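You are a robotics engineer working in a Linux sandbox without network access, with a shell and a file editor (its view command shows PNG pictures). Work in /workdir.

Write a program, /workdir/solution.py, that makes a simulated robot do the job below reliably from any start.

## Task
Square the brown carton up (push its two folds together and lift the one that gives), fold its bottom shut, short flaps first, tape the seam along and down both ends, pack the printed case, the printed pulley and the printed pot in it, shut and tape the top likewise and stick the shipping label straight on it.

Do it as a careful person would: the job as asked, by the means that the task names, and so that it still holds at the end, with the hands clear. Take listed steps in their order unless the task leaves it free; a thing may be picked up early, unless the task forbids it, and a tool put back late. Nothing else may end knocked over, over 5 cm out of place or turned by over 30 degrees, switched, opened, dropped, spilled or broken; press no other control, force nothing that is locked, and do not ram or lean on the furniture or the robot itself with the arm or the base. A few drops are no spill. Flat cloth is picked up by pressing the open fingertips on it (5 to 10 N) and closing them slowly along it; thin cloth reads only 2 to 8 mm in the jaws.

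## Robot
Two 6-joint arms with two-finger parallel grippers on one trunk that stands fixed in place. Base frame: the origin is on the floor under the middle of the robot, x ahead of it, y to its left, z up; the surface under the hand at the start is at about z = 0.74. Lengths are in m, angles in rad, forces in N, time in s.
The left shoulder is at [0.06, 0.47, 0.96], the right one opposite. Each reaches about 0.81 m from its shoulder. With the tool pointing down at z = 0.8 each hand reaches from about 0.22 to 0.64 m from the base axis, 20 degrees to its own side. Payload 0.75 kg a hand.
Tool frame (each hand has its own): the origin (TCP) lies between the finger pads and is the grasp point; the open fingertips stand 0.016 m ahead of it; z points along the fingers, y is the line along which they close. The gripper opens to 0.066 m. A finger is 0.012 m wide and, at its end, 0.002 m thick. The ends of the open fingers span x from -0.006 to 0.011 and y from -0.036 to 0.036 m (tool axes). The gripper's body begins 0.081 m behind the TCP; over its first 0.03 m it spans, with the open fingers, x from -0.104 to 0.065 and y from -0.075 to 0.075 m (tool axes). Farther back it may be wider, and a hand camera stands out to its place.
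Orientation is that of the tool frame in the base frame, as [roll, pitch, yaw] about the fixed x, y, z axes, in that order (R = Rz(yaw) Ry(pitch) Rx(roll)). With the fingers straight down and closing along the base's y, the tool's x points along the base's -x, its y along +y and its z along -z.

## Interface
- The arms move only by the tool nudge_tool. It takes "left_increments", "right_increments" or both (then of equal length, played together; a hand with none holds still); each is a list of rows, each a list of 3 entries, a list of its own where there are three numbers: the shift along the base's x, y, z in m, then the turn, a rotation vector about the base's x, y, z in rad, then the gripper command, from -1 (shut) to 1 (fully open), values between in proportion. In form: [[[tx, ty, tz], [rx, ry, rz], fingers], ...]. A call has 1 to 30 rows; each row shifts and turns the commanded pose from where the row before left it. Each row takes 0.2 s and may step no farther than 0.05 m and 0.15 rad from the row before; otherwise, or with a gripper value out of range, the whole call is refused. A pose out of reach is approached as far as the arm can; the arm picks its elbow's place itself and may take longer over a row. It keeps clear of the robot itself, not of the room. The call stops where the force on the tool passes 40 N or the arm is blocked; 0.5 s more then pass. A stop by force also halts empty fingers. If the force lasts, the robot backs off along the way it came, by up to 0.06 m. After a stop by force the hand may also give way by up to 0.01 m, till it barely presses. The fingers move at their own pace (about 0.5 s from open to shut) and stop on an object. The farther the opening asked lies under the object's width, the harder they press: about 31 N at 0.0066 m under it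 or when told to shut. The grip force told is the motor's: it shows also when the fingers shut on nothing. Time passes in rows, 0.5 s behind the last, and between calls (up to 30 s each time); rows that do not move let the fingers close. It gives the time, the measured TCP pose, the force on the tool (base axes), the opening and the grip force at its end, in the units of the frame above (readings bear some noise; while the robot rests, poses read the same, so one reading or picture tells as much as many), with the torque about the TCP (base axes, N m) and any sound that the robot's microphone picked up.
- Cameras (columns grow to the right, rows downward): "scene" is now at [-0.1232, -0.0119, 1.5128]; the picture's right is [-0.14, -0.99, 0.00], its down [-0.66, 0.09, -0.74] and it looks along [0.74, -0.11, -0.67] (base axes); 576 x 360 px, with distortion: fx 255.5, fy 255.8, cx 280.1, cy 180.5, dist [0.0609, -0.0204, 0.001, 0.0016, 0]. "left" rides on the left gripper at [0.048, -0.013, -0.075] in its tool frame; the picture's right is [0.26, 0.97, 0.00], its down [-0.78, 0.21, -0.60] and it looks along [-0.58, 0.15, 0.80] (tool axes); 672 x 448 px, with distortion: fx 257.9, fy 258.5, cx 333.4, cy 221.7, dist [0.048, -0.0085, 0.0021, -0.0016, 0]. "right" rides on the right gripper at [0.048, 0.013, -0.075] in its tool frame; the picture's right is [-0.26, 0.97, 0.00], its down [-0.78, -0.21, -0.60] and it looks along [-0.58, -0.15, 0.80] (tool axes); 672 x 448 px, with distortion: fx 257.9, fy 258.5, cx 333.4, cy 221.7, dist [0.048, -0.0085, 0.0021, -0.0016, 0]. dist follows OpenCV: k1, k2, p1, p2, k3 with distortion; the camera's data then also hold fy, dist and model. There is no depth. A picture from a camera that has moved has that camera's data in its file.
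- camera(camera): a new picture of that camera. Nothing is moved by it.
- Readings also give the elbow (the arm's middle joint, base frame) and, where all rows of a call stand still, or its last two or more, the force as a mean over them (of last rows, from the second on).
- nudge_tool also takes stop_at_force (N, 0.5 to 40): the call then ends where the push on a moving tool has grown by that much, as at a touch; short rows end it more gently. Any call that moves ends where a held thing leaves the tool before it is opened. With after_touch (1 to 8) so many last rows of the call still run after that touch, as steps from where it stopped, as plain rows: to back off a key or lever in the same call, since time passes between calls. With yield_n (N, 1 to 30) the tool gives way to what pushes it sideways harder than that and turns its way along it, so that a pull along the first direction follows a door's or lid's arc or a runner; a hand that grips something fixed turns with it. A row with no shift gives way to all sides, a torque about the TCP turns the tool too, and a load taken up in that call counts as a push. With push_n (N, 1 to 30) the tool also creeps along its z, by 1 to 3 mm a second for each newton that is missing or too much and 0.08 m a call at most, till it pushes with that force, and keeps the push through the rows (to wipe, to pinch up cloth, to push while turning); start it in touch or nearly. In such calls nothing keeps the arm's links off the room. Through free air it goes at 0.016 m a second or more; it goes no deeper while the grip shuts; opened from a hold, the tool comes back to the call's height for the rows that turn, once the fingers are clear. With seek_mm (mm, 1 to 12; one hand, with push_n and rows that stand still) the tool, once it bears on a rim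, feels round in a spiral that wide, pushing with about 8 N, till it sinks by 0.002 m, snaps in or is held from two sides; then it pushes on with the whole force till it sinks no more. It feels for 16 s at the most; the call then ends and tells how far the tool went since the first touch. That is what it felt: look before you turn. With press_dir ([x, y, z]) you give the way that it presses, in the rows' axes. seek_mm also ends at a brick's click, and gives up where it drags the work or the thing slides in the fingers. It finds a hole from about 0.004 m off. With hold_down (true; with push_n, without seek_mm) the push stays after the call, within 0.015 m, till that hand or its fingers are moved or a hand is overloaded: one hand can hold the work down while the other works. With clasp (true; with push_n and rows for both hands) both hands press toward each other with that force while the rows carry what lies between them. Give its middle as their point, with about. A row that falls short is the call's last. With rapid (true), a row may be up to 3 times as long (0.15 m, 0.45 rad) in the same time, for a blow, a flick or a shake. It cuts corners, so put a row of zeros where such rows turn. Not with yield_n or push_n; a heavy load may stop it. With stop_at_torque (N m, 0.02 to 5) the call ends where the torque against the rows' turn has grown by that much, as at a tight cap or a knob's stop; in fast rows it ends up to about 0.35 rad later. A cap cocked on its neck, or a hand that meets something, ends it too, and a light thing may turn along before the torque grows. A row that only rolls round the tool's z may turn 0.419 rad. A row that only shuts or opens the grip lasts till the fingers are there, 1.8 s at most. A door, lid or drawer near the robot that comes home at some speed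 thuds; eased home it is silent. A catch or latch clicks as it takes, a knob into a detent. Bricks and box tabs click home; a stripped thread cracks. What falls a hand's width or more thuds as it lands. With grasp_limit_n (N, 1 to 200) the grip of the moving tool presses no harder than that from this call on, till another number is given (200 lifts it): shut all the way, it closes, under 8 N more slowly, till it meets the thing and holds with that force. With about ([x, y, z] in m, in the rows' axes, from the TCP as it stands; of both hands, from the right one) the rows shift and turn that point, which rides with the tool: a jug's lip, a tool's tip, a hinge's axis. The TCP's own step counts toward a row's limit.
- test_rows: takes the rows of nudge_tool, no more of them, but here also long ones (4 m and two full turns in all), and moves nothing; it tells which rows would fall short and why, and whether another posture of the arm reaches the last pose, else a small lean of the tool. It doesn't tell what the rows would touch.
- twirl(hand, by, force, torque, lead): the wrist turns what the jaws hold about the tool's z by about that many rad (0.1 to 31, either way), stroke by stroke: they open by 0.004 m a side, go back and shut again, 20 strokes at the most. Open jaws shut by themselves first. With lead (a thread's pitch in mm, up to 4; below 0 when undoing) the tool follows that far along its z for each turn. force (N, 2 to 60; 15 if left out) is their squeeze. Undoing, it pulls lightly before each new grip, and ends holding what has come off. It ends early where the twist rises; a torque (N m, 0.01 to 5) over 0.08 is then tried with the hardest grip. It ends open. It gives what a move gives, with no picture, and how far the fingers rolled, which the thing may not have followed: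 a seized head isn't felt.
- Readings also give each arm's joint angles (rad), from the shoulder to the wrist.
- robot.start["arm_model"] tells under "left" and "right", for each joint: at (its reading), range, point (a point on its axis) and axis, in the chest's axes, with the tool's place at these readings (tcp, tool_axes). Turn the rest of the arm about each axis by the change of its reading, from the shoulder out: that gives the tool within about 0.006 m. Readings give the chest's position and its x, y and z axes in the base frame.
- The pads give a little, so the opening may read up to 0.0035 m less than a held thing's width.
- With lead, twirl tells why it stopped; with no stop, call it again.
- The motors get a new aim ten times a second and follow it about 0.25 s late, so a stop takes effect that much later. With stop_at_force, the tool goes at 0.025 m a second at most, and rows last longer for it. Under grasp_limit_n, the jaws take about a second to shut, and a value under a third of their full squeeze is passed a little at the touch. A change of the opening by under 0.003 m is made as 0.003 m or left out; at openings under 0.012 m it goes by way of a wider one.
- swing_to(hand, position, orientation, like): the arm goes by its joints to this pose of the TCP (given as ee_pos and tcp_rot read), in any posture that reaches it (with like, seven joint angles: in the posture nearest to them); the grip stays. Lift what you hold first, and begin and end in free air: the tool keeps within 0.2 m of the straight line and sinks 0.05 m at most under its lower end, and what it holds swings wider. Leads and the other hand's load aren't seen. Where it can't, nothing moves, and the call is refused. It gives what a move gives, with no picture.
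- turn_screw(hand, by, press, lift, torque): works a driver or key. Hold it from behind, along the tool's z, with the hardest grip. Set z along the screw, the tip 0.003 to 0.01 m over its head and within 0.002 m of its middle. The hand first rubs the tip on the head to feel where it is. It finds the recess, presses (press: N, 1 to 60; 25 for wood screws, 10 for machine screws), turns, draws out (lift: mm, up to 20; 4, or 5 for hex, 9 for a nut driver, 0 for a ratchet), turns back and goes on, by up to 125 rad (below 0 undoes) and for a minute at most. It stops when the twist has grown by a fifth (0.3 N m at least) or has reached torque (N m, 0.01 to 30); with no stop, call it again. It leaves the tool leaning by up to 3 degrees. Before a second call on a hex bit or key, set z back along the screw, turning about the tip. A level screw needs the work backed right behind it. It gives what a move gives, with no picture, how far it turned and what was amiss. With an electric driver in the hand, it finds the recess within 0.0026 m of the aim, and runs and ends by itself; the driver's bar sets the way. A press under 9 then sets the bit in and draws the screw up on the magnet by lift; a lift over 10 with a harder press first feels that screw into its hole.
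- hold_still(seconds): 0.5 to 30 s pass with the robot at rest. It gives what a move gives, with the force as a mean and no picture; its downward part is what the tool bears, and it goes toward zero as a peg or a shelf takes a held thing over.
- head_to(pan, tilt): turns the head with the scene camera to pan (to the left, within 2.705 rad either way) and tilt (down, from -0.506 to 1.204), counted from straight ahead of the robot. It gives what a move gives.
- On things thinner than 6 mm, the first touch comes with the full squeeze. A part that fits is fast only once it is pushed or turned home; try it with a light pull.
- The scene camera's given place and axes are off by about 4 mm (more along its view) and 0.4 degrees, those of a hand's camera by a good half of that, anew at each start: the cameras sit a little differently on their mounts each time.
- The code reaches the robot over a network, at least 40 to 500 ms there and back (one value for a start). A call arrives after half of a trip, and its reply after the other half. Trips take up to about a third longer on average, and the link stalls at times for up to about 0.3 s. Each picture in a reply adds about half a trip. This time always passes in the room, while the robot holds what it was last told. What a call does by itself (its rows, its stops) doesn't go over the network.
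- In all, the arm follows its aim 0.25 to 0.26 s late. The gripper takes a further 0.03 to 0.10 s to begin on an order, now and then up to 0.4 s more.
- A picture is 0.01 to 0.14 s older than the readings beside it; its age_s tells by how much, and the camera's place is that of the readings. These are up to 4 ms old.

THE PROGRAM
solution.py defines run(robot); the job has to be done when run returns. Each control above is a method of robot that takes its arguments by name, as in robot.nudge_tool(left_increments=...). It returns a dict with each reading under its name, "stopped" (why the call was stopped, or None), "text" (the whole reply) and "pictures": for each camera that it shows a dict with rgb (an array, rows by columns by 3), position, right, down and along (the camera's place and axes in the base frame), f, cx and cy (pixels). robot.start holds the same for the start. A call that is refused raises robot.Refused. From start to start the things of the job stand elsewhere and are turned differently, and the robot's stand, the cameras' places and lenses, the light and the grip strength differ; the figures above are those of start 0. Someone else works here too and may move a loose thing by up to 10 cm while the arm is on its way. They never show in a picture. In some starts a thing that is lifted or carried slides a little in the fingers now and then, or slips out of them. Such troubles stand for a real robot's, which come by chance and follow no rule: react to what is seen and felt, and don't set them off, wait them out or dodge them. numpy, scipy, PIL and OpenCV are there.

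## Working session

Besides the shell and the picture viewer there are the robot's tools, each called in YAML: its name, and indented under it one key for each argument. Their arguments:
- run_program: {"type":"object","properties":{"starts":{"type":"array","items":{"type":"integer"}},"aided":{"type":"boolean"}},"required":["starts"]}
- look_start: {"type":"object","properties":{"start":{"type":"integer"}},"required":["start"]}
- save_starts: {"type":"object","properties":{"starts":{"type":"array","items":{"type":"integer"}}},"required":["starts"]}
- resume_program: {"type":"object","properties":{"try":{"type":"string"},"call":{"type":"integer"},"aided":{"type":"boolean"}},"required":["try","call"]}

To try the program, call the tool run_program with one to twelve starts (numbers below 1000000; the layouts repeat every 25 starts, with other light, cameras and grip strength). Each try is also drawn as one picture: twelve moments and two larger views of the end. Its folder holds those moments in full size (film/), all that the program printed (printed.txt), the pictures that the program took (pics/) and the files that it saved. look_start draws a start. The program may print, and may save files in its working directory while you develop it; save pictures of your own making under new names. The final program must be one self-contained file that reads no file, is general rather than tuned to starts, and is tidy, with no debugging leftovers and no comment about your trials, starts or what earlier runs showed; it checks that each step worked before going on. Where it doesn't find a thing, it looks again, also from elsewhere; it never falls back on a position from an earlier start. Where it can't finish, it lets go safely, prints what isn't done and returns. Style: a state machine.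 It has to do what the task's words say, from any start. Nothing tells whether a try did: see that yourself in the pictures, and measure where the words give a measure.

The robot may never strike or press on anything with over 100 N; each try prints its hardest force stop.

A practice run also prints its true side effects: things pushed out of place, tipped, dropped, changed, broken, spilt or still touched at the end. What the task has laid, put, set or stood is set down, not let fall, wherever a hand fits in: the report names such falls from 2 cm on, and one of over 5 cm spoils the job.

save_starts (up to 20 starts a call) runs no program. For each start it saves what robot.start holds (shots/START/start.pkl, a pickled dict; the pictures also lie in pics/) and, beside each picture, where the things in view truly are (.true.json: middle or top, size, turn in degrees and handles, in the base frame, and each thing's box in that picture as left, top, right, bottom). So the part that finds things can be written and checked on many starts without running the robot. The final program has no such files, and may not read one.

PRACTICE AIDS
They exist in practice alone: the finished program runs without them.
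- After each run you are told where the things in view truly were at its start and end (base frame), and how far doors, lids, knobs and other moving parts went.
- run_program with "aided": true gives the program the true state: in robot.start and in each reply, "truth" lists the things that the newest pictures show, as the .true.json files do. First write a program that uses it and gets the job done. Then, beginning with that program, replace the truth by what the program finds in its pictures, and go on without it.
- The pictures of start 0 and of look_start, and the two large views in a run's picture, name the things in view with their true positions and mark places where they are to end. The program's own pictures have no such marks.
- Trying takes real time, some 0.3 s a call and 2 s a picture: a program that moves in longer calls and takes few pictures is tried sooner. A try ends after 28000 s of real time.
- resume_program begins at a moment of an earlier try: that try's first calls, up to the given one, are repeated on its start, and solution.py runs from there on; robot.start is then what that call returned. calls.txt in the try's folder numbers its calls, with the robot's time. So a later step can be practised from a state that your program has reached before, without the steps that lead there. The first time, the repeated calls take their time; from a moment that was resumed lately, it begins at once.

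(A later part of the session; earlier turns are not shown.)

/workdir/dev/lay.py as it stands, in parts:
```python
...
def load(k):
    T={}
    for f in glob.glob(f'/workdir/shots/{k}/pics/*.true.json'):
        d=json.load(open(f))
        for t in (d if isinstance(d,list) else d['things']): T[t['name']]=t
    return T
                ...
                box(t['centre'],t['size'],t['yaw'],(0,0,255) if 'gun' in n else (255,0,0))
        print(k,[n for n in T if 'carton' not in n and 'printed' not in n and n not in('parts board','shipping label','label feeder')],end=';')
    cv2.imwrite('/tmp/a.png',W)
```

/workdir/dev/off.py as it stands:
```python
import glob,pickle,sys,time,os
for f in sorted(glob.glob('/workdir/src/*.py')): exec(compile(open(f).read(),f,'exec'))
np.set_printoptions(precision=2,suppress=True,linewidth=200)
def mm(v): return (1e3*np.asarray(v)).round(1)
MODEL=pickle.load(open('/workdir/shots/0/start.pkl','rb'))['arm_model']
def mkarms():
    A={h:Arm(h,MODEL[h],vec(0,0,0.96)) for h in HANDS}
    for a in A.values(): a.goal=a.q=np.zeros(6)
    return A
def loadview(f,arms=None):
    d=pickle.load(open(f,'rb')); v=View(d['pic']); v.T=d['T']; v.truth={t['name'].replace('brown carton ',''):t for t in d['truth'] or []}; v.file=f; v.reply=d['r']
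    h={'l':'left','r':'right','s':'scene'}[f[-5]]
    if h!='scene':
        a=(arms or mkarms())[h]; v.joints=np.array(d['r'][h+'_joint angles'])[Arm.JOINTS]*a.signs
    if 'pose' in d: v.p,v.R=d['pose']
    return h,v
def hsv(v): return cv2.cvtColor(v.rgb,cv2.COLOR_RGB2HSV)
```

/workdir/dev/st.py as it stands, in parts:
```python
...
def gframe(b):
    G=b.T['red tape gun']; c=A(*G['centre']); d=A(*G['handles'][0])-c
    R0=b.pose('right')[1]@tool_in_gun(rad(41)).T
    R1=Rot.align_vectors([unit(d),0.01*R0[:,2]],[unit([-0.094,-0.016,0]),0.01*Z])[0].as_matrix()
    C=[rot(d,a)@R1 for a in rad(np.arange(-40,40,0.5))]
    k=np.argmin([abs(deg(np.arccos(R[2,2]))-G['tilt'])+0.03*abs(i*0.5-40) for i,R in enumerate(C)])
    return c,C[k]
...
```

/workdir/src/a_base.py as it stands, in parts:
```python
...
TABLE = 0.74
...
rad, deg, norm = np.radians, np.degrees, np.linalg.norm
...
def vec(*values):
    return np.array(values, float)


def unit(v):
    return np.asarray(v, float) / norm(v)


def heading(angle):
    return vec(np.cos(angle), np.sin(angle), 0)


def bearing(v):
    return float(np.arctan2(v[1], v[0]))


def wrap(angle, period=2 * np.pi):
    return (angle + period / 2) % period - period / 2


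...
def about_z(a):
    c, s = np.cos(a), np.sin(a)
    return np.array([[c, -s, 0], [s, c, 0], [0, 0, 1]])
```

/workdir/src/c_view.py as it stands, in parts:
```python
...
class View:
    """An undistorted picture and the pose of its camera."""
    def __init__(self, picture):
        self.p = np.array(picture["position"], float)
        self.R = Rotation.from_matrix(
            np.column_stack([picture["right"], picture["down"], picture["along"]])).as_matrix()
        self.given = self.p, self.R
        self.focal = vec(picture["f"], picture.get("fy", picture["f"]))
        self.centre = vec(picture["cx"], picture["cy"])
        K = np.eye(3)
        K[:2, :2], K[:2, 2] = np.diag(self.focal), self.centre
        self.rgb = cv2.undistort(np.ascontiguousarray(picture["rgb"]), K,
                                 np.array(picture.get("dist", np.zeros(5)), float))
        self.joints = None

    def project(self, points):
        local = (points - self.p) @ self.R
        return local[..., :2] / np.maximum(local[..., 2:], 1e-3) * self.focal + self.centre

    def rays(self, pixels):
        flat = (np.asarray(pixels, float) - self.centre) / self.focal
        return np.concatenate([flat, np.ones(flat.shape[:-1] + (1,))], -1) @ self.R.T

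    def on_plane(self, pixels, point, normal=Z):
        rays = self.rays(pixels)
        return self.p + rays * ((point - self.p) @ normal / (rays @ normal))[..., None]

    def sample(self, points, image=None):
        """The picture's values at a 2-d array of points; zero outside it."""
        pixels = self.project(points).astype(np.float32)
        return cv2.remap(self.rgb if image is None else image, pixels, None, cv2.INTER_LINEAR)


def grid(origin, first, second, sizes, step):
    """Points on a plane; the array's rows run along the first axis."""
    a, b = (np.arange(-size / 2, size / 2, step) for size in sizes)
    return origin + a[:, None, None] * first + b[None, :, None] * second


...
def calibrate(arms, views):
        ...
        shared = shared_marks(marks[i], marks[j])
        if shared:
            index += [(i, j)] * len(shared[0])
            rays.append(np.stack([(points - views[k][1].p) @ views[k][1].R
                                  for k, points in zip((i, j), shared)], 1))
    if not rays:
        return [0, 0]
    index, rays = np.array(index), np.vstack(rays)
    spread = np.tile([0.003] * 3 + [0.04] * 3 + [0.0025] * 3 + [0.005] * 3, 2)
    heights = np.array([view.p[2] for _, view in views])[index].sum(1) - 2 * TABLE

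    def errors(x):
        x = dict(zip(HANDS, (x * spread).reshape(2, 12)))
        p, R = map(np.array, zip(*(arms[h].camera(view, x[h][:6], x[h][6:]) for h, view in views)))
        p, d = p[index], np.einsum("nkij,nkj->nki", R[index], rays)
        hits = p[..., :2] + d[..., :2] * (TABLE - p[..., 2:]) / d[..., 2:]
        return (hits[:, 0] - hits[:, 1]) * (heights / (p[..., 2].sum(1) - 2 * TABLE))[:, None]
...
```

View /tmp/a.png

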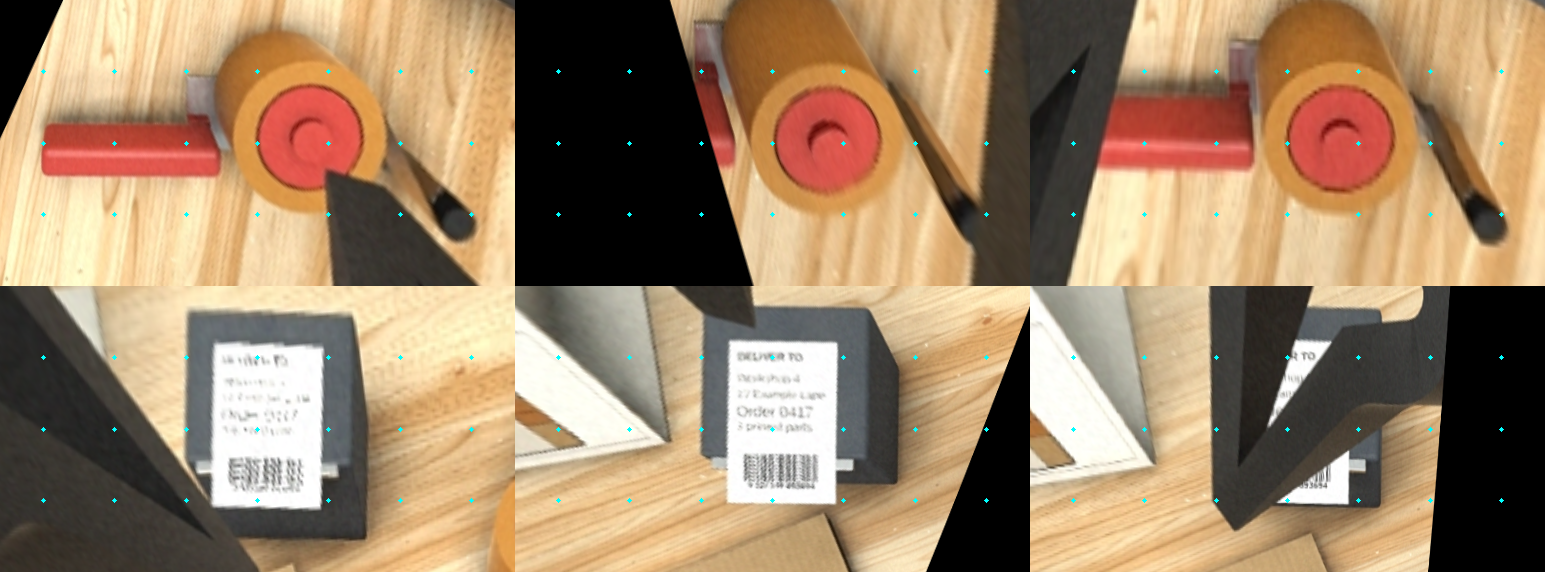

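```bash
cd /workdir; python3 - <<'E'
s=open('src/c_view.py').read()
s=s.replace("""        self.joints = None

""","""        self.joints = None
        self.hsv = cv2.cvtColor(self.rgb, cv2.COLOR_RGB2HSV)
        smooth = cv2.GaussianBlur(self.rgb.astype(np.float32), (0, 0), 0.8) + 8
        # the robot is dark and grey, and so is whatever the picture does not cover
        self.dark = (smooth[..., 0] < 1.3 * smooth[..., 2]) & (smooth.max(2) < 95)
        shade = np.log(smooth @ vec(0.25, 0.35, 0.4).astype(np.float32))
        self.slope = np.dstack([cv2.Sobel(shade, cv2.CV_32F, *order) / 4 for order in ((1, 0), (0, 1))]
                               + [np.ones_like(shade)])
        self.slope[ndimage.binary_dilation(self.dark, iterations=2, border_value=1)] = 0

""")
s=s.replace("[0.003] * 3 + [0.04] * 3","[0.005, 0.003, 0.003] + [0.04] * 3")
open('src/c_view.py','w').write(s)
E
cat > src/d_carton.py <<'E'


# ---------------------------------------------------------------- the carton

class Carton:
    """Where the carton is and how it is folded.

    Its axes: u along its length, v from bottom to top, w from the front wall to the back wall.
    `shear` is the angle between the walls; `flaps` holds how far the short and the long flaps
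    are folded in, at the bottom and at the top.
    """
    LENGTH, WIDTH, BOARD = 0.22, 0.15, 0.0035       # inside, and the board's thickness
    SHORT_HINGE, LONG_HINGE, FLAP = 0.0465, 0.0505, 0.0755

    def __init__(self, place, yaw, up, shear=90, flaps=((0, 0), (0, 0))):
        """up: 0 lying on its front wall, -1 bottom up, 1 top up."""
        self.yaw, self.up, self.shear, self.flaps = yaw, up, shear, flaps
        self.u = heading(yaw)
        self.n = np.cross(Z, self.u)
        self.v = up * Z if up else self.n
        self.w = np.cross(self.u, self.v)
        self.R = np.column_stack([self.u, self.v, self.w])
        if not up:
            height = self.WIDTH / 2 + self.BOARD
        else:
            height = self.LONG_HINGE + (self.BOARD if flaps[up < 0][1] > 45 else self.FLAP)
        self.centre = vec(place[0], place[1], TABLE + height)
        self.foot = vec(place[0], place[1], TABLE)
        self.lid = self.centre + (self.LONG_HINGE + self.BOARD) * Z

    def but(self, **changes):
        return Carton(**{**dict(place=self.centre, yaw=self.yaw, up=self.up, shear=self.shear,
                                flaps=self.flaps), **changes})

    def folded(self, short, long):
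        """The same carton with the flaps of its upper end folded so far."""
        flaps = list(self.flaps)
        flaps[self.up > 0] = short, long
        return self.but(flaps=tuple(flaps))

    def panels(self):
        """Outer faces of walls and flaps, each as a corner, two sides and whether it is a flap."""
        rise = self.u * np.cos(rad(self.shear)) + self.w * np.sin(rad(self.shear))
        corner = self.centre - self.LENGTH / 2 * self.u - self.WIDTH / 2 * self.w
        panels = []
        for k, side in enumerate((self.LENGTH * self.u, self.WIDTH * rise,
                                  -self.LENGTH * self.u, -self.WIDTH * rise)):
            along = unit(side)
            out = np.cross(self.v, along)
            hinge = (self.LONG_HINGE, self.SHORT_HINGE)[k % 2]
            panels.append((corner + self.BOARD * out - hinge * self.v, side, 2 * hinge * self.v, False))
            for end, angles in zip((-self.v, self.v), self.flaps):
                a = rad(angles[1 - k % 2])
                face = out * np.cos(a) + end * np.sin(a)
                panels.append((corner + hinge * end + self.BOARD * face + 0.003 * along, side - 0.006 * along,
                               self.FLAP * (end * np.cos(a) - out * np.sin(a)), True))
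            corner = corner + side
        return panels

    def edges(self, spacing=0.012):
        """Points on the edges that show in pictures, and the edges' directions."""
        points, directions = [], []
        for corner, a, b, flap in self.panels():
            lines = [(corner, b), (corner + a, b)]
            if flap:
                lines.append((corner + b, a))
                if abs(unit(b) @ self.v) < 0.8:
                    lines.append((corner, a))
            for start, side in lines:
                count = int(norm(side) / spacing)
                points.append(start + np.outer((np.arange(count) + 0.5) / count, side))
                directions.append(np.tile(unit(side), (count, 1)))
        return np.vstack(points), np.vstack(directions)

    def hides(self, points, eye):
        hidden = np.zeros(len(points), bool)
        sight = eye - points
        for corner, a, b, _ in self.panels():
            normal = unit(np.cross(a, b))
            f = (corner - points) @ normal / (sight @ normal + 1e-9)
            hit = points + f[:, None] * sight - corner
            hidden |= ((f * norm(sight, axis=1) > 0.002) & (f < 1)
                       & (np.abs(hit @ unit(a) - norm(a) / 2) < norm(a) / 2 + 0.002)
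                       & (np.abs(hit @ unit(b) - norm(b) / 2) < norm(b) / 2 - 0.001))
        return hidden


def support(views, carton, shifts=np.zeros((1, 3)), spacing=0.012):
    """How strongly the pictures show the carton's edges, for each shift of the carton."""
    points, directions = carton.edges(spacing)
    total, count = 0.0, 0.0
    for view in views:
        seen = ~carton.hides(points, view.p) & ((points - view.p) @ view.R[:, 2] > 0.05)
        if not seen.any():
            continue
        along = view.project(points[seen] + 0.001 * directions[seen]) - view.project(points[seen])
        along /= norm(along, axis=1, keepdims=True) + 1e-9
        slope = view.sample(points[seen] + shifts[:, None], view.slope)
        across = np.abs(slope[..., 0] * along[:, 1] - slope[..., 1] * along[:, 0])
        askew = np.abs(slope[..., 0] * along[:, 0] + slope[..., 1] * along[:, 1])
        total += (np.log1p(np.maximum(across - askew, 0) / 0.06) + 0.4 * (1 - slope[..., 2])).sum(1)
        count += seen.sum()
    return total / max(count, 1)


def search(views, guess, reach, swing, step=0.003, spacing=0.012):
    """The carton near a guess, within so many metres and degrees; and its support."""
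    shifts = grid(np.zeros(3), X, Y, np.broadcast_to(2 * np.array(reach) + 1e-6, 2), step).reshape(-1, 3)
    best = (-1, guess)
    for angle in np.arange(-rad(swing), rad(swing) + 1e-6, step / 0.13):
        carton = guess.but(yaw=guess.yaw + angle)
        scores = support(views, carton, shifts, spacing)
        if scores.max() > best[0]:
            best = scores.max(), carton.but(place=carton.centre + shifts[scores.argmax()])
    return best[::-1]


def locate(views, guess, reach=0.03, swing=10):
    return search(views, search(views, guess, reach, swing)[0], 0.003, 1.5, 0.00075)


def find_flat_carton(view):
    """The flat carton anywhere on the table. Its slots tell which way round it lies."""
    def flat(middle, yaw):
        return Carton(middle - Carton.WIDTH / 2 * heading(yaw), yaw, 0, 2)

    coarse = max((search([view], flat(vec(0.48, 0, 0), yaw), (0.2, 0.3), 0, 0.006, 0.025)
                  for yaw in np.arange(0, np.pi, rad(3))), key=lambda found: found[1])[0]
    middle = coarse.centre + Carton.WIDTH / 2 * coarse.u
    return max((locate([view], flat(middle, coarse.yaw + a), 0.012, 4) for a in (0, np.pi)),
               key=lambda found: found[1])
E
cat >> dev/off.py <<'E'
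def true_carton(T,seen=None):
    """centre (of the square tube on the front wall), R, shear"""
    S={k:v for k,v in T.items() if seen is None or k in seen}
    th=S['left wall']['now'] if 'left wall' in S else 180-S['back wall']['now'] if 'back wall' in S else S['right wall']['now'] if 'right wall' in S else 90
    e=vec(np.cos(rad(th)),0,np.sin(rad(th))); P=[];Q=[];D=[];E=[]; f=-0.075*Z
    M={'front':(f,0.0505,-X),'back':(f+0.15*e,0.0505,X),'left':(f+0.075*e-0.11*X,0.0465,e),'right':(f+0.075*e+0.11*X,0.0465,-e)}
    for s_,(p,hv,ax) in M.items():
        for n,sg in (('bottom',-1),('top',1)):
            t=S.get(f'{s_} {n} flap')
            if t: P.append(p+sg*hv*Y); Q.append(t['pivot']); D.append(-sg*ax); E.append(t['axis'])
    if len(P)<2: return None
    for n in ('left wall','back wall'):
        if n in S: D.append(-Y); E.append(S[n]['axis'])
    P,Q,D,E=map(np.array,(P,Q,D,E))
    R=Rotation.align_vectors(np.vstack([Q-Q.mean(0),0.05*E]),np.vstack([P-P.mean(0),0.05*D]))[0].as_matrix()
    return Q.mean(0)-R@P.mean(0),R,th
def overlay(v,c,scale=3,box=None,im=None):
    pts,_=c.edges(0.006); pts=pts[~c.hides(pts,v.p)]
    if im is None: im=cv2.resize(v.rgb,None,fx=scale,fy=scale,interpolation=cv2.INTER_CUBIC)
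    for p in (v.project(pts)+0.5)*scale-0.5: cv2.circle(im,(int(round(p[0])),int(round(p[1]))),1,(0,255,255),-1)
    return im if box is None else im[box[1]*scale:box[3]*scale,box[0]*scale:box[2]*scale]
E
cat > /tmp/t5.py <<'E'
exec(open('/workdir/dev/off.py').read())
for f in sorted(glob.glob('runs/05[89]*/*_s.pkl')):
    _,v=loadview(f); t=time.time(); c,s=find_flat_carton(v); tc=true_carton(v.T)
    print(f,round(time.time()-t,1),round(s,2),mm(c.centre-tc[0]),deg(wrap(c.yaw-bearing(tc[1][:,0]))).round(1),'flip',round(locate([v],c.but(place=c.centre+0.15*c.u,yaw=c.yaw+np.pi),0.01,3)[1],2),'off',support([v],c,vec([0.02,0.02,0],[-0.02,0.03,0])))
for f,kw in (('runs/020*/016_s.pkl',dict(up=0)),('runs/034*/038_s.pkl',dict(up=0)),('runs/040*/055_s.pkl',dict(up=-1)),('runs/040*/068_s.pkl',dict(up=-1,flaps=((90,0),(0,0)))),('runs/054*/148_s.pkl',dict(up=-1,flaps=((90,90),(0,0))))):
    d=pickle.load(open(glob.glob(f)[0],'rb')); v=View(d['pic']); T={t['name'].replace('brown carton ',''):t for t in d['truth']}; tc=true_carton(T)
    t=time.time(); c,s=locate([v],Carton(tc[0]+vec(0.02,-0.015,0),bearing(tc[1][:,0])+0.1,**kw),0.04,15)
    print(f,round(time.time()-t,1),round(s,2),mm(c.centre-tc[0]),deg(wrap(c.yaw-bearing(tc[1][:,0]))).round(1),tc[2],'off',support([v],c,vec([0.02,0.02,0],[-0.02,0.03,0])))
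E
OMP_NUM_THREADS=1 python3 /tmp/t5.py
```

```text
runs/058_start1/004_s.pkl 2.5 0.91 [ -39.4 -296.3   -0.7] 177.0 flip 0.8 off [0.3  0.39]
runs/058_start2/004_s.pkl 2.3 0.89 [ -82.9 -228.5   -0.7] 16.5 flip 0.85 off [0.45 0.33]
runs/058_start3/004_s.pkl 2.3 0.84 [-116.8 -299.6   -0.7] -163.1 flip 0.84 off [0.25 0.27]
runs/059_start13/004_s.pkl 2.0 0.94 [ -79.2 -303.9   -0.7] -177.6 flip 0.93 off [0.14 0.2 ]
runs/059_start4/004_s.pkl 2.1 0.81 [-68.1 -53.3  -0.7] -165.2 flip 0.73 off [0.19 0.2 ]
runs/059_start6/004_s.pkl 2.2 0.95 [ -15.9 -222.5   -0.7] -98.2 flip 0.93 off [0.22 0.22]
runs/059_start8/004_s.pkl 2.2 0.89 [ -86.8 -309.8   -0.7] -178.5 flip 0.81 off [0.15 0.2 ]
runs/020*/016_s.pkl 0.2 1.02 [ 0.2 -1.8 -0.2] 0.8 90.0 off [0.28 0.26]
runs/034*/038_s.pkl 0.2 0.99 [ 0.2 -1.  -0.5] 0.1 90.4 off [0.25 0.25]
runs/040*/055_s.pkl 0.2 0.98 [13.  -7.8 -0.5] -0.9 85.8 off [0.28 0.19]
runs/040*/068_s.pkl 0.2 1.06 [ 2.5 -0.3 -0.5] -0.9 91.2 off [0.41 0.28]
runs/054*/148_s.pkl 0.2 0.79 [ 6.2 -7.  -0.4] -0.9 87.9 off [0.31 0.19]
```

```bash
cd /workdir; python3 - <<'E'
s=open('src/d_carton.py').read()
s=s.replace("""        total += (np.log1p(np.maximum(across - askew, 0) / 0.06) + 0.4 * (1 - slope[..., 2])).sum(1)
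""","""        clear = np.maximum(across - askew, 0)
        total += (clear / (clear + 0.08) + 0.2 * (1 - slope[..., 2])).sum(1)
""")
a=s.index('def find_flat_carton')
s=s[:a]+'''def find_flat_carton(view):
    """The flat carton: a plain brown oblong on the grained table. Its slots tell which way round it lies."""
    step = 0.005
    points = grid(vec(0.48, 0, TABLE + 0.01), X, Y, (0.8, 1.1), step)
    shade = np.log(view.sample(points).astype(np.float32) + 8)
    grain = np.abs(cv2.Laplacian(shade[..., 2], cv2.CV_32F))
    brown = (shade[..., 0] - shade[..., 2] > 0.3) & (shade[..., 0] > np.log(80))
    tint = shade[..., 0] - 2 * shade[..., 2]
    likely = brown * (np.clip(1 - grain / 0.06, 0, 1) + np.clip((tint - np.median(tint[brown])) / 0.2, -1, 1))
    cells, best = grid(np.zeros(3), X, Y, (0.505, 0.505), step) + step / 2, (-np.inf,)
    for yaw in np.arange(0, np.pi, rad(3)):
        outside = (np.abs(cells @ about_z(yaw)) - (0.185, 0.126, 1)).max(2)
        scores = cv2.filter2D(likely, -1, 1.0 * (outside < 0) - 0.7 * (np.abs(outside - 0.015) < 0.015),
                              borderType=cv2.BORDER_CONSTANT)
        if scores.max() > best[0]:
            best = scores.max(), points.reshape(-1, 3)[scores.argmax()], yaw
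    return max((locate([view], Carton(best[1] - Carton.WIDTH / 2 * heading(yaw), yaw, 0, 2), 0.03, 8)
                for yaw in (best[2], best[2] - np.pi)), key=lambda found: found[1])
'''
open('src/d_carton.py','w').write(s)
E
cat >> /tmp/t5.py <<'E'
import json
for k in range(25):
    S=pickle.load(open(f'shots/{k}/start.pkl','rb')); v=View(S['pictures']['scene']); T={}
    for f in glob.glob(f'shots/{k}/pics/*.true.json'):
        d=json.load(open(f)); T.update({t['name'].replace('brown carton ',''):t for t in (d if isinstance(d,list) else d['things'])})
    c,s=find_flat_carton(v); tc=true_carton(T)
    print(k,round(s,2),mm(c.centre-tc[0])[:2],deg(wrap(c.yaw-bearing(tc[1][:,0]))).round(1),'flip',round(locate([v],c.but(place=c.centre+0.15*c.u,yaw=c.yaw+np.pi),0.01,3)[1],2),tc[0][:2],deg(bearing(tc[1][:,0])).round(),tc[1][2,2].round(),end=' | ' if k%2==0 else '\n')
E
OMP_NUM_THREADS=1 python3 /tmp/t5.py
```

```text
runs/058_start1/004_s.pkl 0.4 0.53 [ 1.9  2.6 -0.7] 0.3 flip 0.41 off [0.07 0.19]
runs/058_start2/004_s.pkl 0.4 0.49 [ 7.3 -7.1 -0.7] -0.6 flip 0.37 off [0.12 0.15]
runs/058_start3/004_s.pkl 0.4 0.46 [-6.7 -6.3 -0.7] 0.2 flip 0.35 off [0.11 0.14]
runs/059_start13/004_s.pkl 0.4 0.5 [ 2.3 -2.6 -0.7] 0.4 flip 0.38 off [0.08 0.16]
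runs/059_start4/004_s.pkl 0.4 0.49 [ 2.5 -0.1 -0.7] 0.1 flip 0.38 off [0.12 0.14]
runs/059_start6/004_s.pkl 0.4 0.46 [ 4.8  6.9 -0.7] -1.0 flip 0.36 off [0.07 0.18]
runs/059_start8/004_s.pkl 0.4 0.47 [ 3.6 -6.6 -0.7] 0.2 flip 0.35 off [0.08 0.17]
runs/020*/016_s.pkl 0.3 0.48 [-0.5 -1.  -0.2] 0.8 90.0 off [0.15 0.14]
runs/034*/038_s.pkl 0.3 0.48 [ 5.5  0.5 -0.5] 0.8 90.4 off [0.14 0.14]
runs/040*/055_s.pkl 0.4 0.47 [12.2 -7.  -0.5] -0.9 85.8 off [0.17 0.12]
runs/040*/068_s.pkl 0.3 0.49 [ 1.7 -1.  -0.5] -0.9 91.2 off [0.22 0.18]
runs/054*/148_s.pkl 0.3 0.4 [ 5.5 -7.  -0.4] -1.2 87.9 off [0.18 0.12]
0 0.43 [-2.9  3.2] -1.9 flip 0.38 [ 0.43 -0.05] -85.0 1.0 | 1 0.52 [1.4 3.4] 0.6 flip 0.4 [ 0.45 -0.01] -88.0 1.0
2 0.49 [ 6.6 -7.9] -0.6 flip 0.36 [0.49 0.02] -107.0 1.0 | 3 0.45 [-9.7 -9.3] 0.2 flip 0.34 [0.47 0.  ] -108.0 1.0
4 0.48 [ 2.5 -0.1] 0.1 flip 0.39 [ 0.43 -0.07] -106.0 1.0 | 5 0.38 [-3.1  3.5] 0.6 flip 0.28 [0.38 0.07] -113.0 1.0
6 0.45 [4.1 6.3] -1.0 flip 0.34 [ 0.37 -0.02] 6.0 1.0 | 7 0.48 [-4.1  0.6] 0.3 flip 0.38 [ 0.46 -0.09] -97.0 1.0
8 0.47 [ 4.3 -5.9] 0.5 flip 0.34 [ 0.45 -0.03] -89.0 1.0 | 9 0.5 [ 0.6 -1.9] 0.2 flip 0.42 [ 0.39 -0.1 ] -89.0 1.0
10 0.46 [0.3 3. ] 0.5 flip 0.38 [ 0.49 -0.04] -98.0 1.0 | 11 0.46 [1.6 2.8] -0.3 flip 0.35 [ 0.37 -0.05] -83.0 1.0
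12 0.47 [ 4.4 -1.2] -0.1 flip 0.34 [ 0.47 -0.09] -115.0 1.0 | 13 0.48 [ 2.3 -0.9] 0.4 flip 0.36 [ 0.44 -0.04] -91.0 1.0
14 0.22 [-186.1 -100. ] 92.2 flip 0.16 [0.5  0.01] -101.0 1.0 | 15 0.31 [  -7.3 -151.1] -89.8 flip 0.29 [ 0.5  -0.03] -89.0 1.0
16 0.44 [ 5.4 -1.5] 0.9 flip 0.34 [ 0.38 -0.08] -107.0 1.0 | 17 0.45 [-2.6  6.6] 1.0 flip 0.36 [0.49 0.03] -90.0 1.0
18 0.42 [-5.3 -1.2] -1.0 flip 0.34 [0.47 0.03] -98.0 1.0 | 19 0.47 [-70.3   3. ] 3.7 flip 0.4 [0.42 0.11] -94.0 1.0
20 0.45 [-2.6 -2.8] 0.5 flip 0.36 [ 0.43 -0.01] -108.0 1.0 | 21 0.44 [-66.7   9.3] 2.3 flip 0.4 [ 0.43 -0.03] -93.0 1.0
22 0.49 [13.6  5.2] 0.6 flip 0.34 [ 0.47 -0.03] -113.0 1.0 | 23 0.44 [-11.9  -7.5] -1.2 flip 0.34 [0.43 0.  ] -84.0 1.0
24 0.49 [1.8 5.7] 0.1 flip 0.38 [ 0.5 -0.1] -107.0 1.0 | 
```

```bash
cd /workdir; for r in 019 020 034; do for f in runs/${r}_*/printed.txt; do echo "-- $f"; cut -c1-150 $f | head -22; done; done
```

```text
-- runs/019_start1/printed.txt
variant 11 11
 #5 th=2.0 tilt=0 FL=[-10.  15.   7.] FR=[ -9. -13.   8.]
 #6 th=2.0 tilt=0 FL=[ 6. -1.  6.] FR=[-1. -0. -6.]
 #7 th=2.0 tilt=0 FL=[-10.  10.   6.] FR=[-3. -2. -4.]
 #8 th=2.0 tilt=0 FL=[-10.  11.   5.] FR=[-5. -3. -3.]
 #9 th=2.0 tilt=0 FL=[-9. 10.  5.] FR=[-7. -5. -0.]
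 #10 th=2.0 tilt=0 FL=[  9. -10.   3.] FR=[ 0. -1. -4.]
 #11 th=2.0 tilt=0 FL=[-7.  3.  6.] FR=[-4. -4. -3.]
 #12 th=2.0 tilt=0 FL=[-9.  9.  4.] FR=[-8. -5. -1.]
 #13 th=2.0 tilt=0 FL=[-10.  12.  10.] FR=[-9. -7. -1.]
 #14 th=2.0 tilt=0 FL=[  7. -10.   2.] FR=[-11. -10.  -3.]
 #15 th=2.0 tilt=0 FL=[-5.  1.  6.] FR=[-12. -10.  -3.]
 #16 th=2.0 tilt=0 FL=[-9.  9.  8.] FR=[-12. -11.  -2.]
 #17 th=2.0 tilt=0 FL=[-7.  6.  5.] FR=[-12. -10.  -3.]
-- runs/019_start26/printed.txt
variant 22 48
 #5 th=2.0 tilt=0 FL=[-13.  17.  12.] FR=[-4. -8.  3.]
 #6 th=2.0 tilt=5 FL=[-14.  19.  11.] FR=[ -1. -10.  -6.]
 #7 th=12.8 tilt=1 FL=[-16.  26.  16.] FR=[ -0. -13.  -5.]
-- runs/019_start51/printed.txt
variant 22 11
 #5 th=2.0 tilt=0 FL=[-13.  15.   9.] FR=[ -8. -11.   4.]
 #6 th=2.0 tilt=5 FL=[-14.  17.  10.] FR=[ 0. -8. -5.]
 #7 th=2.2 tilt=4 FL=[-14.  24.  14.] FR=[ -4. -14.  -3.]
 #8 th=14.0 tilt=0 FL=[-17.  29.  15.] FR=[ -6. -19.  -0.]
-- runs/020_start26/printed.txt
#11 l [0.457 0.101 0.76 ] e[4. 5. 4.] a[-0.  2.  3.] F[13.  0.  8.] w0.065 0.1
#11 r [ 0.468 -0.28   0.816] e[  4. -14.  -9.] a[-0.  3. -1.] F[ 2. -9. -4.] w0.0661 0.1
 #11  th=21.1 c=[0.456, -0.011, 0.742] tilt=1 FL=[13.  0.  8.] FR=[ 2. -9. -4.]
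 #12  th=53.9 c=[0.457, -0.011, 0.742] tilt=0 FL=[ 4. 10. 14.] FR=[-2. -8.  1.]
 #13  th=71.5 c=[0.459, -0.014, 0.742] tilt=0 FL=[ 3. 11. 11.] FR=[ -5. -17.  -0.]
 #14  th=89.6 c=[0.461, -0.016, 0.742] tilt=0 FL=[-0. 16. 14.] FR=[ -8. -17.   3.]
 #17  th=90.1 c=[0.455, -0.024, 0.742] tilt=0 FL=[-0.  6. 10.] FR=[ 1. -0.  4.]
 #18 released th=90.1 c=[0.455, -0.024, 0.742] tilt=0 FL=[-0.  5. 11.] FR=[ 2. -0.  3.]
 #19  th=90.1 c=[0.455, -0.025, 0.742] tilt=0 FL=[-1.  6. 12.] FR=[ 0.  0. -5.]
 #20  th=90.1 c=[0.455, -0.025, 0.742] tilt=0 FL=[ 1.  5. 11.] FR=[-1. -1. -5.]
 #21  th=95.0 c=[0.458, -0.025, 0.743] tilt=1 FL=[-1. 12. 10.] FR=[-11. -18.   4.]
 #24  th=93.9 c=[0.458, -0.025, 0.742] tilt=0 FL=[ 0.  7. 10.] FR=[2. 2. 3.]
 #25 released th=93.9 c=[0.458, -0.026, 0.742] tilt=0 FL=[-0.  5. 11.] FR=[2. 0. 3.]
 #26  th=93.9 c=[0.458, -0.026, 0.742] tilt=0 FL=[ 1.  4. 11.] FR=[-0. -1. -5.]
 #27  th=93.9 c=[0.457, -0.026, 0.742] tilt=0 FL=[ 0.  5. 11.] FR=[-1. -2. -4.]
 #28  th=95.2 c=[0.458, -0.026, 0.742] tilt=1 FL=[-1. 11. 12.] FR=[-11. -19.   4.]
 #29 held th=96.2 c=[0.459, -0.026, 0.742] tilt=1 FL=[-0. 14. 12.] FR=[ -4. -14.   6.]
 #30  th=94.1 c=[0.458, -0.026, 0.742] tilt=0 FL=[ 2.  4. 10.] FR=[1. 1. 2.]
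 #31 released th=93.9 c=[0.458, -0.026, 0.742] tilt=0 FL=[ 2.  4. 10.] FR=[2. 0. 4.]
-- runs/034_start26/printed.txt
 #21  th=90 c=[ 0.455 -0.025  0.819] u=[ 0.09 -1.   -0.  ] v=[1.   0.09 0.  ] B:-0/0/1/0 T:0/-0/0/0 [ 0  4 12] [ 0  1 -5]
[-0.0029  0.0008 -0.0091]
#25 r [ 0.466 -0.11   0.92 ] e[ 6.  2. 26.] a[1. 0. 0.] F[ 1. -2. 20.] w0.065 0.0
 #25 press th=91 c=[ 0.456 -0.024  0.819] u=[ 0.09 -1.   -0.  ] v=[ 1.    0.09 -0.01] B:-0/0/1/0 T:0/-0/1/0 [ 0  7 12] [ 1 -2 20]
 #26 unhook th=94 c=[ 0.455 -0.02   0.818] u=[ 0.09 -1.    0.  ] v=[1.   0.09 0.  ] B:-0/0/1/0 T:0/-0/1/0 [  9 -10   1] [ 3  6 16]
 #27 away th=94 c=[ 0.455 -0.02   0.818] u=[ 0.09 -1.   -0.  ] v=[1.   0.09 0.  ] B:-0/0/1/0 T:0/-0/1/0 [10 -4 -1] [ 1  3 17]
 #28 (95, 100) th=103 c=[ 0.454 -0.009  0.816] u=[ 0.09 -1.    0.  ] v=[1.   0.09 0.  ] B:-0/0/1/0 T:0/-0/1/0 [ 8 -4 -2] [-7 -4 12]
 #29 (105, 110) th=114 c=[0.452 0.004 0.812] u=[ 0.09 -1.   -0.  ] v=[1.   0.09 0.  ] B:-0/0/1/0 T:0/-0/1/0 [ 9 -4 -3] [-6 -4 10]
 #30 (120, 130) th=135 c=[0.454 0.017 0.796] u=[ 0.09 -1.    0.  ] v=[1.   0.09 0.  ] B:-0/0/1/0 T:0/-0/1/0 [ 8 -3 -3] [-11 -13  10]
 #31 (140, 150) th=135 c=[0.46  0.053 0.796] u=[ 0.08 -1.    0.  ] v=[ 1.    0.08 -0.  ] B:-0/0/1/0 T:0/-0/1/0 [ 6 -4 -3] [-12 -22  27]
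  STOP stopped in row 3 (right hand): the force on the tool passed its limit at 40 N (the readings are from after the stop); the commanded pose is now
 #32 (160, 170) th=135 c=[0.461 0.063 0.797] u=[ 0.08 -1.    0.  ] v=[1.   0.08 0.01] B:-0/0/1/0 T:0/-0/1/0 [ 0  0 -1] [13 14  4]
 #34 (160, 150, 140, 130) th=135 c=[0.445 0.02  0.796] u=[ 0.11 -0.99  0.  ] v=[ 0.99  0.11 -0.  ] B:-0/0/1/0 T:0/-0/1/0 [ 0  0 -1] [12 12  0]
 #35 (120, 110, 100, 90) th=98 c=[ 0.451 -0.032  0.818] u=[ 0.1 -1.   0. ] v=[ 1.   0.1 -0. ] B:-0/0/1/0 T:0/-0/1/0 [0 0 0] [8 8 4]
 #36  th=91 c=[ 0.452 -0.041  0.819] u=[ 0.1  -0.99  0.  ] v=[0.99 0.1  0.  ] B:-0/0/1/0 T:0/-0/?/0 [ 0  0 -1] [ 0  0 -5]
 #38  th=90 c=[ 0.452 -0.042  0.819] u=[ 0.1  -0.99  0.  ] v=[ 0.99  0.1  -0.  ] B:-0/0/?/0 T:0/-0/1/0 [ 0  0 -1] [ 3  2 -2]
```

```bash
cd /workdir; python3 - <<'E'
s=open('src/d_carton.py').read()
s=s.replace("height = self.WIDTH / 2 + self.BOARD","height = self.WIDTH / 2 * np.sin(rad(shear)) + self.BOARD")
s=s.replace("corner = self.centre - self.LENGTH / 2 * self.u - self.WIDTH / 2 * self.w","corner = self.centre - self.LENGTH / 2 * self.u - self.WIDTH / 2 * rise")
s=s.replace('''def locate(views, guess, reach=0.03, swing=10):
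    return search(views, search(views, guess, reach, swing)[0], 0.003, 1.5, 0.00075)
''','''def strongest(found):
    return max(found, key=lambda pair: pair[1])


def locate(views, guess, reach=0.03, swing=10, shears=(0,)):
    """As search, but finely; and the shear may differ from the guess by one of these angles."""
    rough = strongest(search(views, guess.but(shear=guess.shear + s), reach, swing) for s in shears)[0]
    return strongest(search(views, rough.but(shear=rough.shear + s), 0.003, 1.5, 0.001)
                     for s in ((-3, -1.5, 0, 1.5, 3) if len(shears) > 1 else (0,)))
''')
s=s.replace('''    return max((locate([view], Carton(best[1] - Carton.WIDTH / 2 * heading(yaw), yaw, 0, 2), 0.03, 8)
                for yaw in (best[2], best[2] - np.pi)), key=lambda found: found[1])
''','''    return strongest(locate([view], Carton(best[1], yaw, 0, 2), 0.03, 8) for yaw in (best[2], best[2] - np.pi))
''')
open('src/d_carton.py','w').write(s)
s=open('dev/off.py').read()
s=s.replace("f=-0.075*Z","f=-0.075*e").replace('centre (of the square tube on the front wall)','centre')
open('dev/off.py','w').write(s)
E
cat > src/e_things.py <<'E'


# ---------------------------------------------------------------- the other things

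HUES = {"gun": (0, 7, 125), "pulley": (68, 20, 80), "case": (107, 10, 110), "pot": (131, 12, 90)}
PART_SIZES = {"case": (0.081, 0.053, 0.028), "pulley": (0.052, 0.052, 0.03), "pot": (0.054, 0.054, 0.04)}
PART_FOOT = TABLE + 0.009
LABEL_SIZE, FEEDER_TOP = (0.114, 0.076), TABLE + 0.075
# The tape gun's axes: x toward its nose, z along its roll.
HUB, HANDLE, ROLLER = vec(0.035, 0.008, 0), vec(-0.094, -0.016, 0), vec(0.141, -0.05, 0)


def coloured(view, name):
    hue, spread, saturation = HUES[name]
    return ((np.abs(wrap(view.hsv[..., 0] - float(hue), 180)) <= spread)
            & (view.hsv[..., 1] > saturation) & (view.hsv[..., 2] > 25))


def patches(view, mask, height, least, most):
    """Patches of a mask over the table whose area (m2) is within bounds, the largest first.

    Each comes as its pixels, laid on the level plane at this height.
    """
    count, labels, stats, _ = cv2.connectedComponentsWithStats(mask.astype(np.uint8))
    found = []
    for k in np.flatnonzero(stats[:, 4] > 15)[1:]:
        pixels = np.argwhere(labels == k)[:, ::-1]
        points = view.on_plane(pixels, height * Z)
        middle = points.mean(0)
        depth = (middle - view.p) @ view.R[:, 2]
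        area = len(pixels) * depth ** 3 / view.focal.prod() / norm(middle - view.p)
        if 0.15 < middle[0] < 0.8 and abs(middle[1]) < 0.68 and least < area < most:
            found.append((area, points))
    return [points for _, points in sorted(found, key=lambda f: -f[0])]


def find_part(view, name):
    """Middle of a part and the bearing of its longer side, or None."""
    found = patches(view, coloured(view, name), PART_FOOT + 0.45 * PART_SIZES[name][2], 0.001, 0.007)
    if not found:
        return None
    outline = cv2.boxPoints(cv2.minAreaRect(found[0][:, :2].astype(np.float32)))
    return found[0].mean(0), bearing(max(outline[1] - outline[0], outline[2] - outline[1], key=norm))


def find_gun(view):
    """Middle and bearing of the lying tape gun, from its red hub and handle; or None."""
    red = patches(view, coloured(view, "gun"), TABLE + 0.056, 0.0015, 0.007)
    for hub, handle in itertools.permutations(red, 2):
        long_hub, long_handle = (np.sqrt(np.linalg.eigvalsh(np.cov(p.T))[-1]) for p in (hub, handle))
        hub, handle = hub.mean(0), view.on_plane(view.project(handle.mean(0)), (TABLE + 0.029) * Z)
        if long_hub < 0.026 < long_handle and abs(norm((hub - handle)[:2]) - norm(HUB - HANDLE)) < 0.015:
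            yaw = bearing(hub - handle) - bearing(HUB - HANDLE)
            return vec(*((hub + handle - about_z(yaw) @ (HUB + HANDLE)) / 2)[:2], TABLE + 0.029), yaw
    return None


def whiteness(rgb):
    """Near 1 for white paper, near 0 for card and wood, below 0 for what is dark."""
    rgb = rgb.astype(np.float32) + 1
    return np.clip((rgb[..., 2] / rgb[..., 0] - 0.72) / 0.15, 0, 1) * np.clip((rgb[..., 0] - 100) / 40, -1, 1)


def find_label(view, near, reach, yaws, step):
    """The white label on a level plane: its middle, the bearing of its length, and how well it shows."""
    points = grid(near, X, Y, (2 * reach + 0.16,) * 2, step)
    white = view.sample(points, whiteness(view.rgb))
    half = int(0.085 / step)
    cells, best = grid(np.zeros(3), X, Y, ((2 * half + 0.5) * step,) * 2, step) + step / 4, (0, 0, -np.inf)
    for yaw in yaws:
        outside = (np.abs(cells @ about_z(yaw))[..., :2] - vec(*LABEL_SIZE) / 2).max(2)
        inner, outer = np.abs(outside + 0.004) < 0.004, np.abs(outside - 0.005) < 0.005
        scores = cv2.filter2D(white, -1, inner / inner.sum() - outer / outer.sum(), borderType=cv2.BORDER_CONSTANT)
        if scores.max() > best[2]:
            best = points.reshape(-1, 3)[scores.argmax()], yaw, scores.max()
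    return best


def table_limits(view):
    """The x of the table's front edge, and of the white leaflet or wall behind the work."""
    points = grid(vec(0.55, 0, TABLE), X, Y, (0.8, 0.8), 0.004)
    rgb = view.sample(points).astype(np.float32)
    wood = (rgb[..., 0] > 1.2 * rgb[..., 2]) & (rgb[..., 0] > 0.75 * np.median(rgb[50:110, :, 0]))
    white = ndimage.binary_opening(whiteness(rgb) > 0.6, np.ones((2, 40)))
    xs = points[:, 0, 0]
    return xs[(wood.mean(1) > 0.5).argmax()], xs[(white.any(1) | (xs > 0.85)).argmax()]
E
cat > /tmp/t6.py <<'E'
exec(open('/workdir/dev/off.py').read())
import json
L={}
for k in range(25):
    S=pickle.load(open(f'shots/{k}/start.pkl','rb')); v=View(S['pictures']['scene']); T={}
    for f in glob.glob(f'shots/{k}/pics/*.true.json'):
        d=json.load(open(f)); T.update({t['name'].replace('brown carton ',''):t for t in (d if isinstance(d,list) else d['things'])})
    g=find_gun(v) or find_gun(View(S['pictures']['right'])); o=f'{k} '
    o+=f"gun {g[0][:2]} {deg(g[1]):.0f} " if g else 'gun ? '
    if 'red tape gun' in T: o+=f"({T['red tape gun']['centre'][:2]} {T['red tape gun']['yaw']}) "
    for n in PART_SIZES:
        p=find_part(v,n); o+=n[:2]+(str(mm(p[0]-T['printed '+n]['centre'])[:2].round()) if p else '?')
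    l=find_label(v,vec(0.55,-0.1,FEEDER_TOP),0.3,rad(np.arange(-90,90,4)),0.003); t=T['shipping label']
    print(o,'lab',mm(l[0]-t['centre'])[:2].round(),round(deg(l[1])-t['yaw']-90),round(float(l[2]),2),np.array(table_limits(v)))
    L[k]=dict(T=T,gun=g,lim=table_limits(v))
pickle.dump(L,open('/tmp/L.pkl','wb'))
E
OMP_NUM_THREADS=1 python3 /tmp/t6.py
```

```text
0 gun [ 0.48 -0.49] 3 ca[6. 8.]pu[-0.  6.]po? lab [265. 123.] 3 0.68 [0.24 0.74]
1 gun [ 0.49 -0.47] 1 ca[6. 8.]pu[-1.  4.]po[11.  7.] lab [-1.  6.] 1 0.73 [0.3  0.85]
2 gun [ 0.47 -0.42] 2 ([0.465, -0.415] 0.0) ca[14. -5.]pu[ 6. -8.]po[18. -4.] lab [229. 176.] 62 0.56 [0.3  0.83]
3 gun [ 0.43 -0.48] 12 ca[-5. -4.]pu[-10.  -6.]po[-2.  1.] lab [-8. -6.] -1 1.05 [0.23 0.73]
4 gun [ 0.46 -0.48] 1 ca[7. 2.]pu[1. 0.]po? lab [-2. -2.] -6 0.87 [0.25 0.78]
5 gun ? ca[-4.  6.]pu[-9.  3.]po[-1.  7.] lab [-5.  3.] 1 1.27 [0.22 0.73]
6 gun [ 0.46 -0.46] 18 ca[9. 7.]pu[3. 2.]po[12.  7.] lab [-8.  2.] 1 0.75 [0.25 0.85]
7 gun [ 0.5 -0.5] 23 ca[-3.  3.]pu[-8.  0.]po[0. 3.] lab [-6.  1.] -2 0.91 [0.24 0.85]
8 gun [ 0.47 -0.51] 12 ca[9. 0.]pu[ 2. -2.]po[12.  2.] lab [  9. -11.] 0 1.28 [0.25 0.77]
9 gun [ 0.49 -0.46] 1 ca[ 4. -2.]pu[-2. -7.]po[ 8. -1.] lab [-4. -2.] 0 0.47 [0.25 0.85]
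10 gun [ 0.47 -0.43] 8 ca[6. 5.]pu[1. 4.]po[10. 10.] lab [240. 181.] 107 0.42 [0.29 0.81]
11 gun [ 0.44 -0.51] 7 ca[1. 8.]pu[-4.  5.]po[ 7. 10.] lab [0. 3.] -1 1.03 [0.22 0.47]
12 gun [ 0.43 -0.52] 2 ([0.427, -0.513] 1.0) ca[10.  6.]pu[7. 5.]po[18. 10.] lab [274. 118.] 0 0.62 [0.25 0.79]
13 gun [ 0.43 -0.46] -2 ca[4. 4.]pu[-0.  2.]po[8. 6.] lab [192. 209.] 2 0.57 [0.24 0.85]
14 gun [ 0.5  -0.42] 2 ([0.495, -0.424] 0.0) ca[6. 1.]pu[-1. -2.]po[7. 2.] lab [239. 148.] 86 0.57 [0.29 0.41]
15 gun [ 0.54 -0.36] 3 ([0.545, -0.375] 0.0) ca[-4. 10.]pu[-10.   8.]po[-1. 11.] lab [189. 440.] -90 0.49 [0.33 0.85]
16 gun [ 0.45 -0.52] 17 ca[8. 1.]pu[ 2. -1.]po[7. 2.] lab [10. -2.] 2 1.25 [0.23 0.7 ]
17 gun [ 0.56 -0.38] 9 ca[1. 9.]pu[-6.  6.]po[3. 9.] lab [-2.  4.] 3 0.58 [0.29 0.85]
18 gun [ 0.47 -0.38] -8 ca[-0.  5.]pu[-6. -0.]po[2. 4.] lab [ 88. 301.] -76 0.57 [0.24 0.76]
19 gun [ 0.44 -0.26] 6 ([0.441, -0.27] 3.0) ca[-3.  3.]pu[-9.  1.]po[-0.  5.] lab [-2.  4.] 0 0.98 [0.23 0.77]
20 gun [ 0.45 -0.45] 3 ([0.444, -0.451] 0.0) ca[-1.  2.]pu[-6.  1.]po[3. 6.] lab [1. 0.] 0 1.15 [0.24 0.74]
21 gun [ 0.44 -0.45] -11 ca[12. -1.]pu[5. 5.]po[12. 10.] lab [ 86. 311.] -79 0.45 [0.25 0.85]
22 gun [ 0.48 -0.43] -6 ca[15. 15.]pu[11. 12.]po[22. 14.] lab [19.  3.] 1 1.11 [0.25 0.79]
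23 gun [ 0.43 -0.42] 6 ([0.436, -0.416] 3.0) ca[-11.  -4.]pu[-18.  -8.]po[-10.  -6.] lab [-10.  -4.] 0 0.78 [0.24 0.73]
24 gun [ 0.49 -0.54] 21 ca[ 8. 10.]pu[1. 7.]po[9. 9.] lab [220. 112.] -15 0.57 [0.29 0.82]
```

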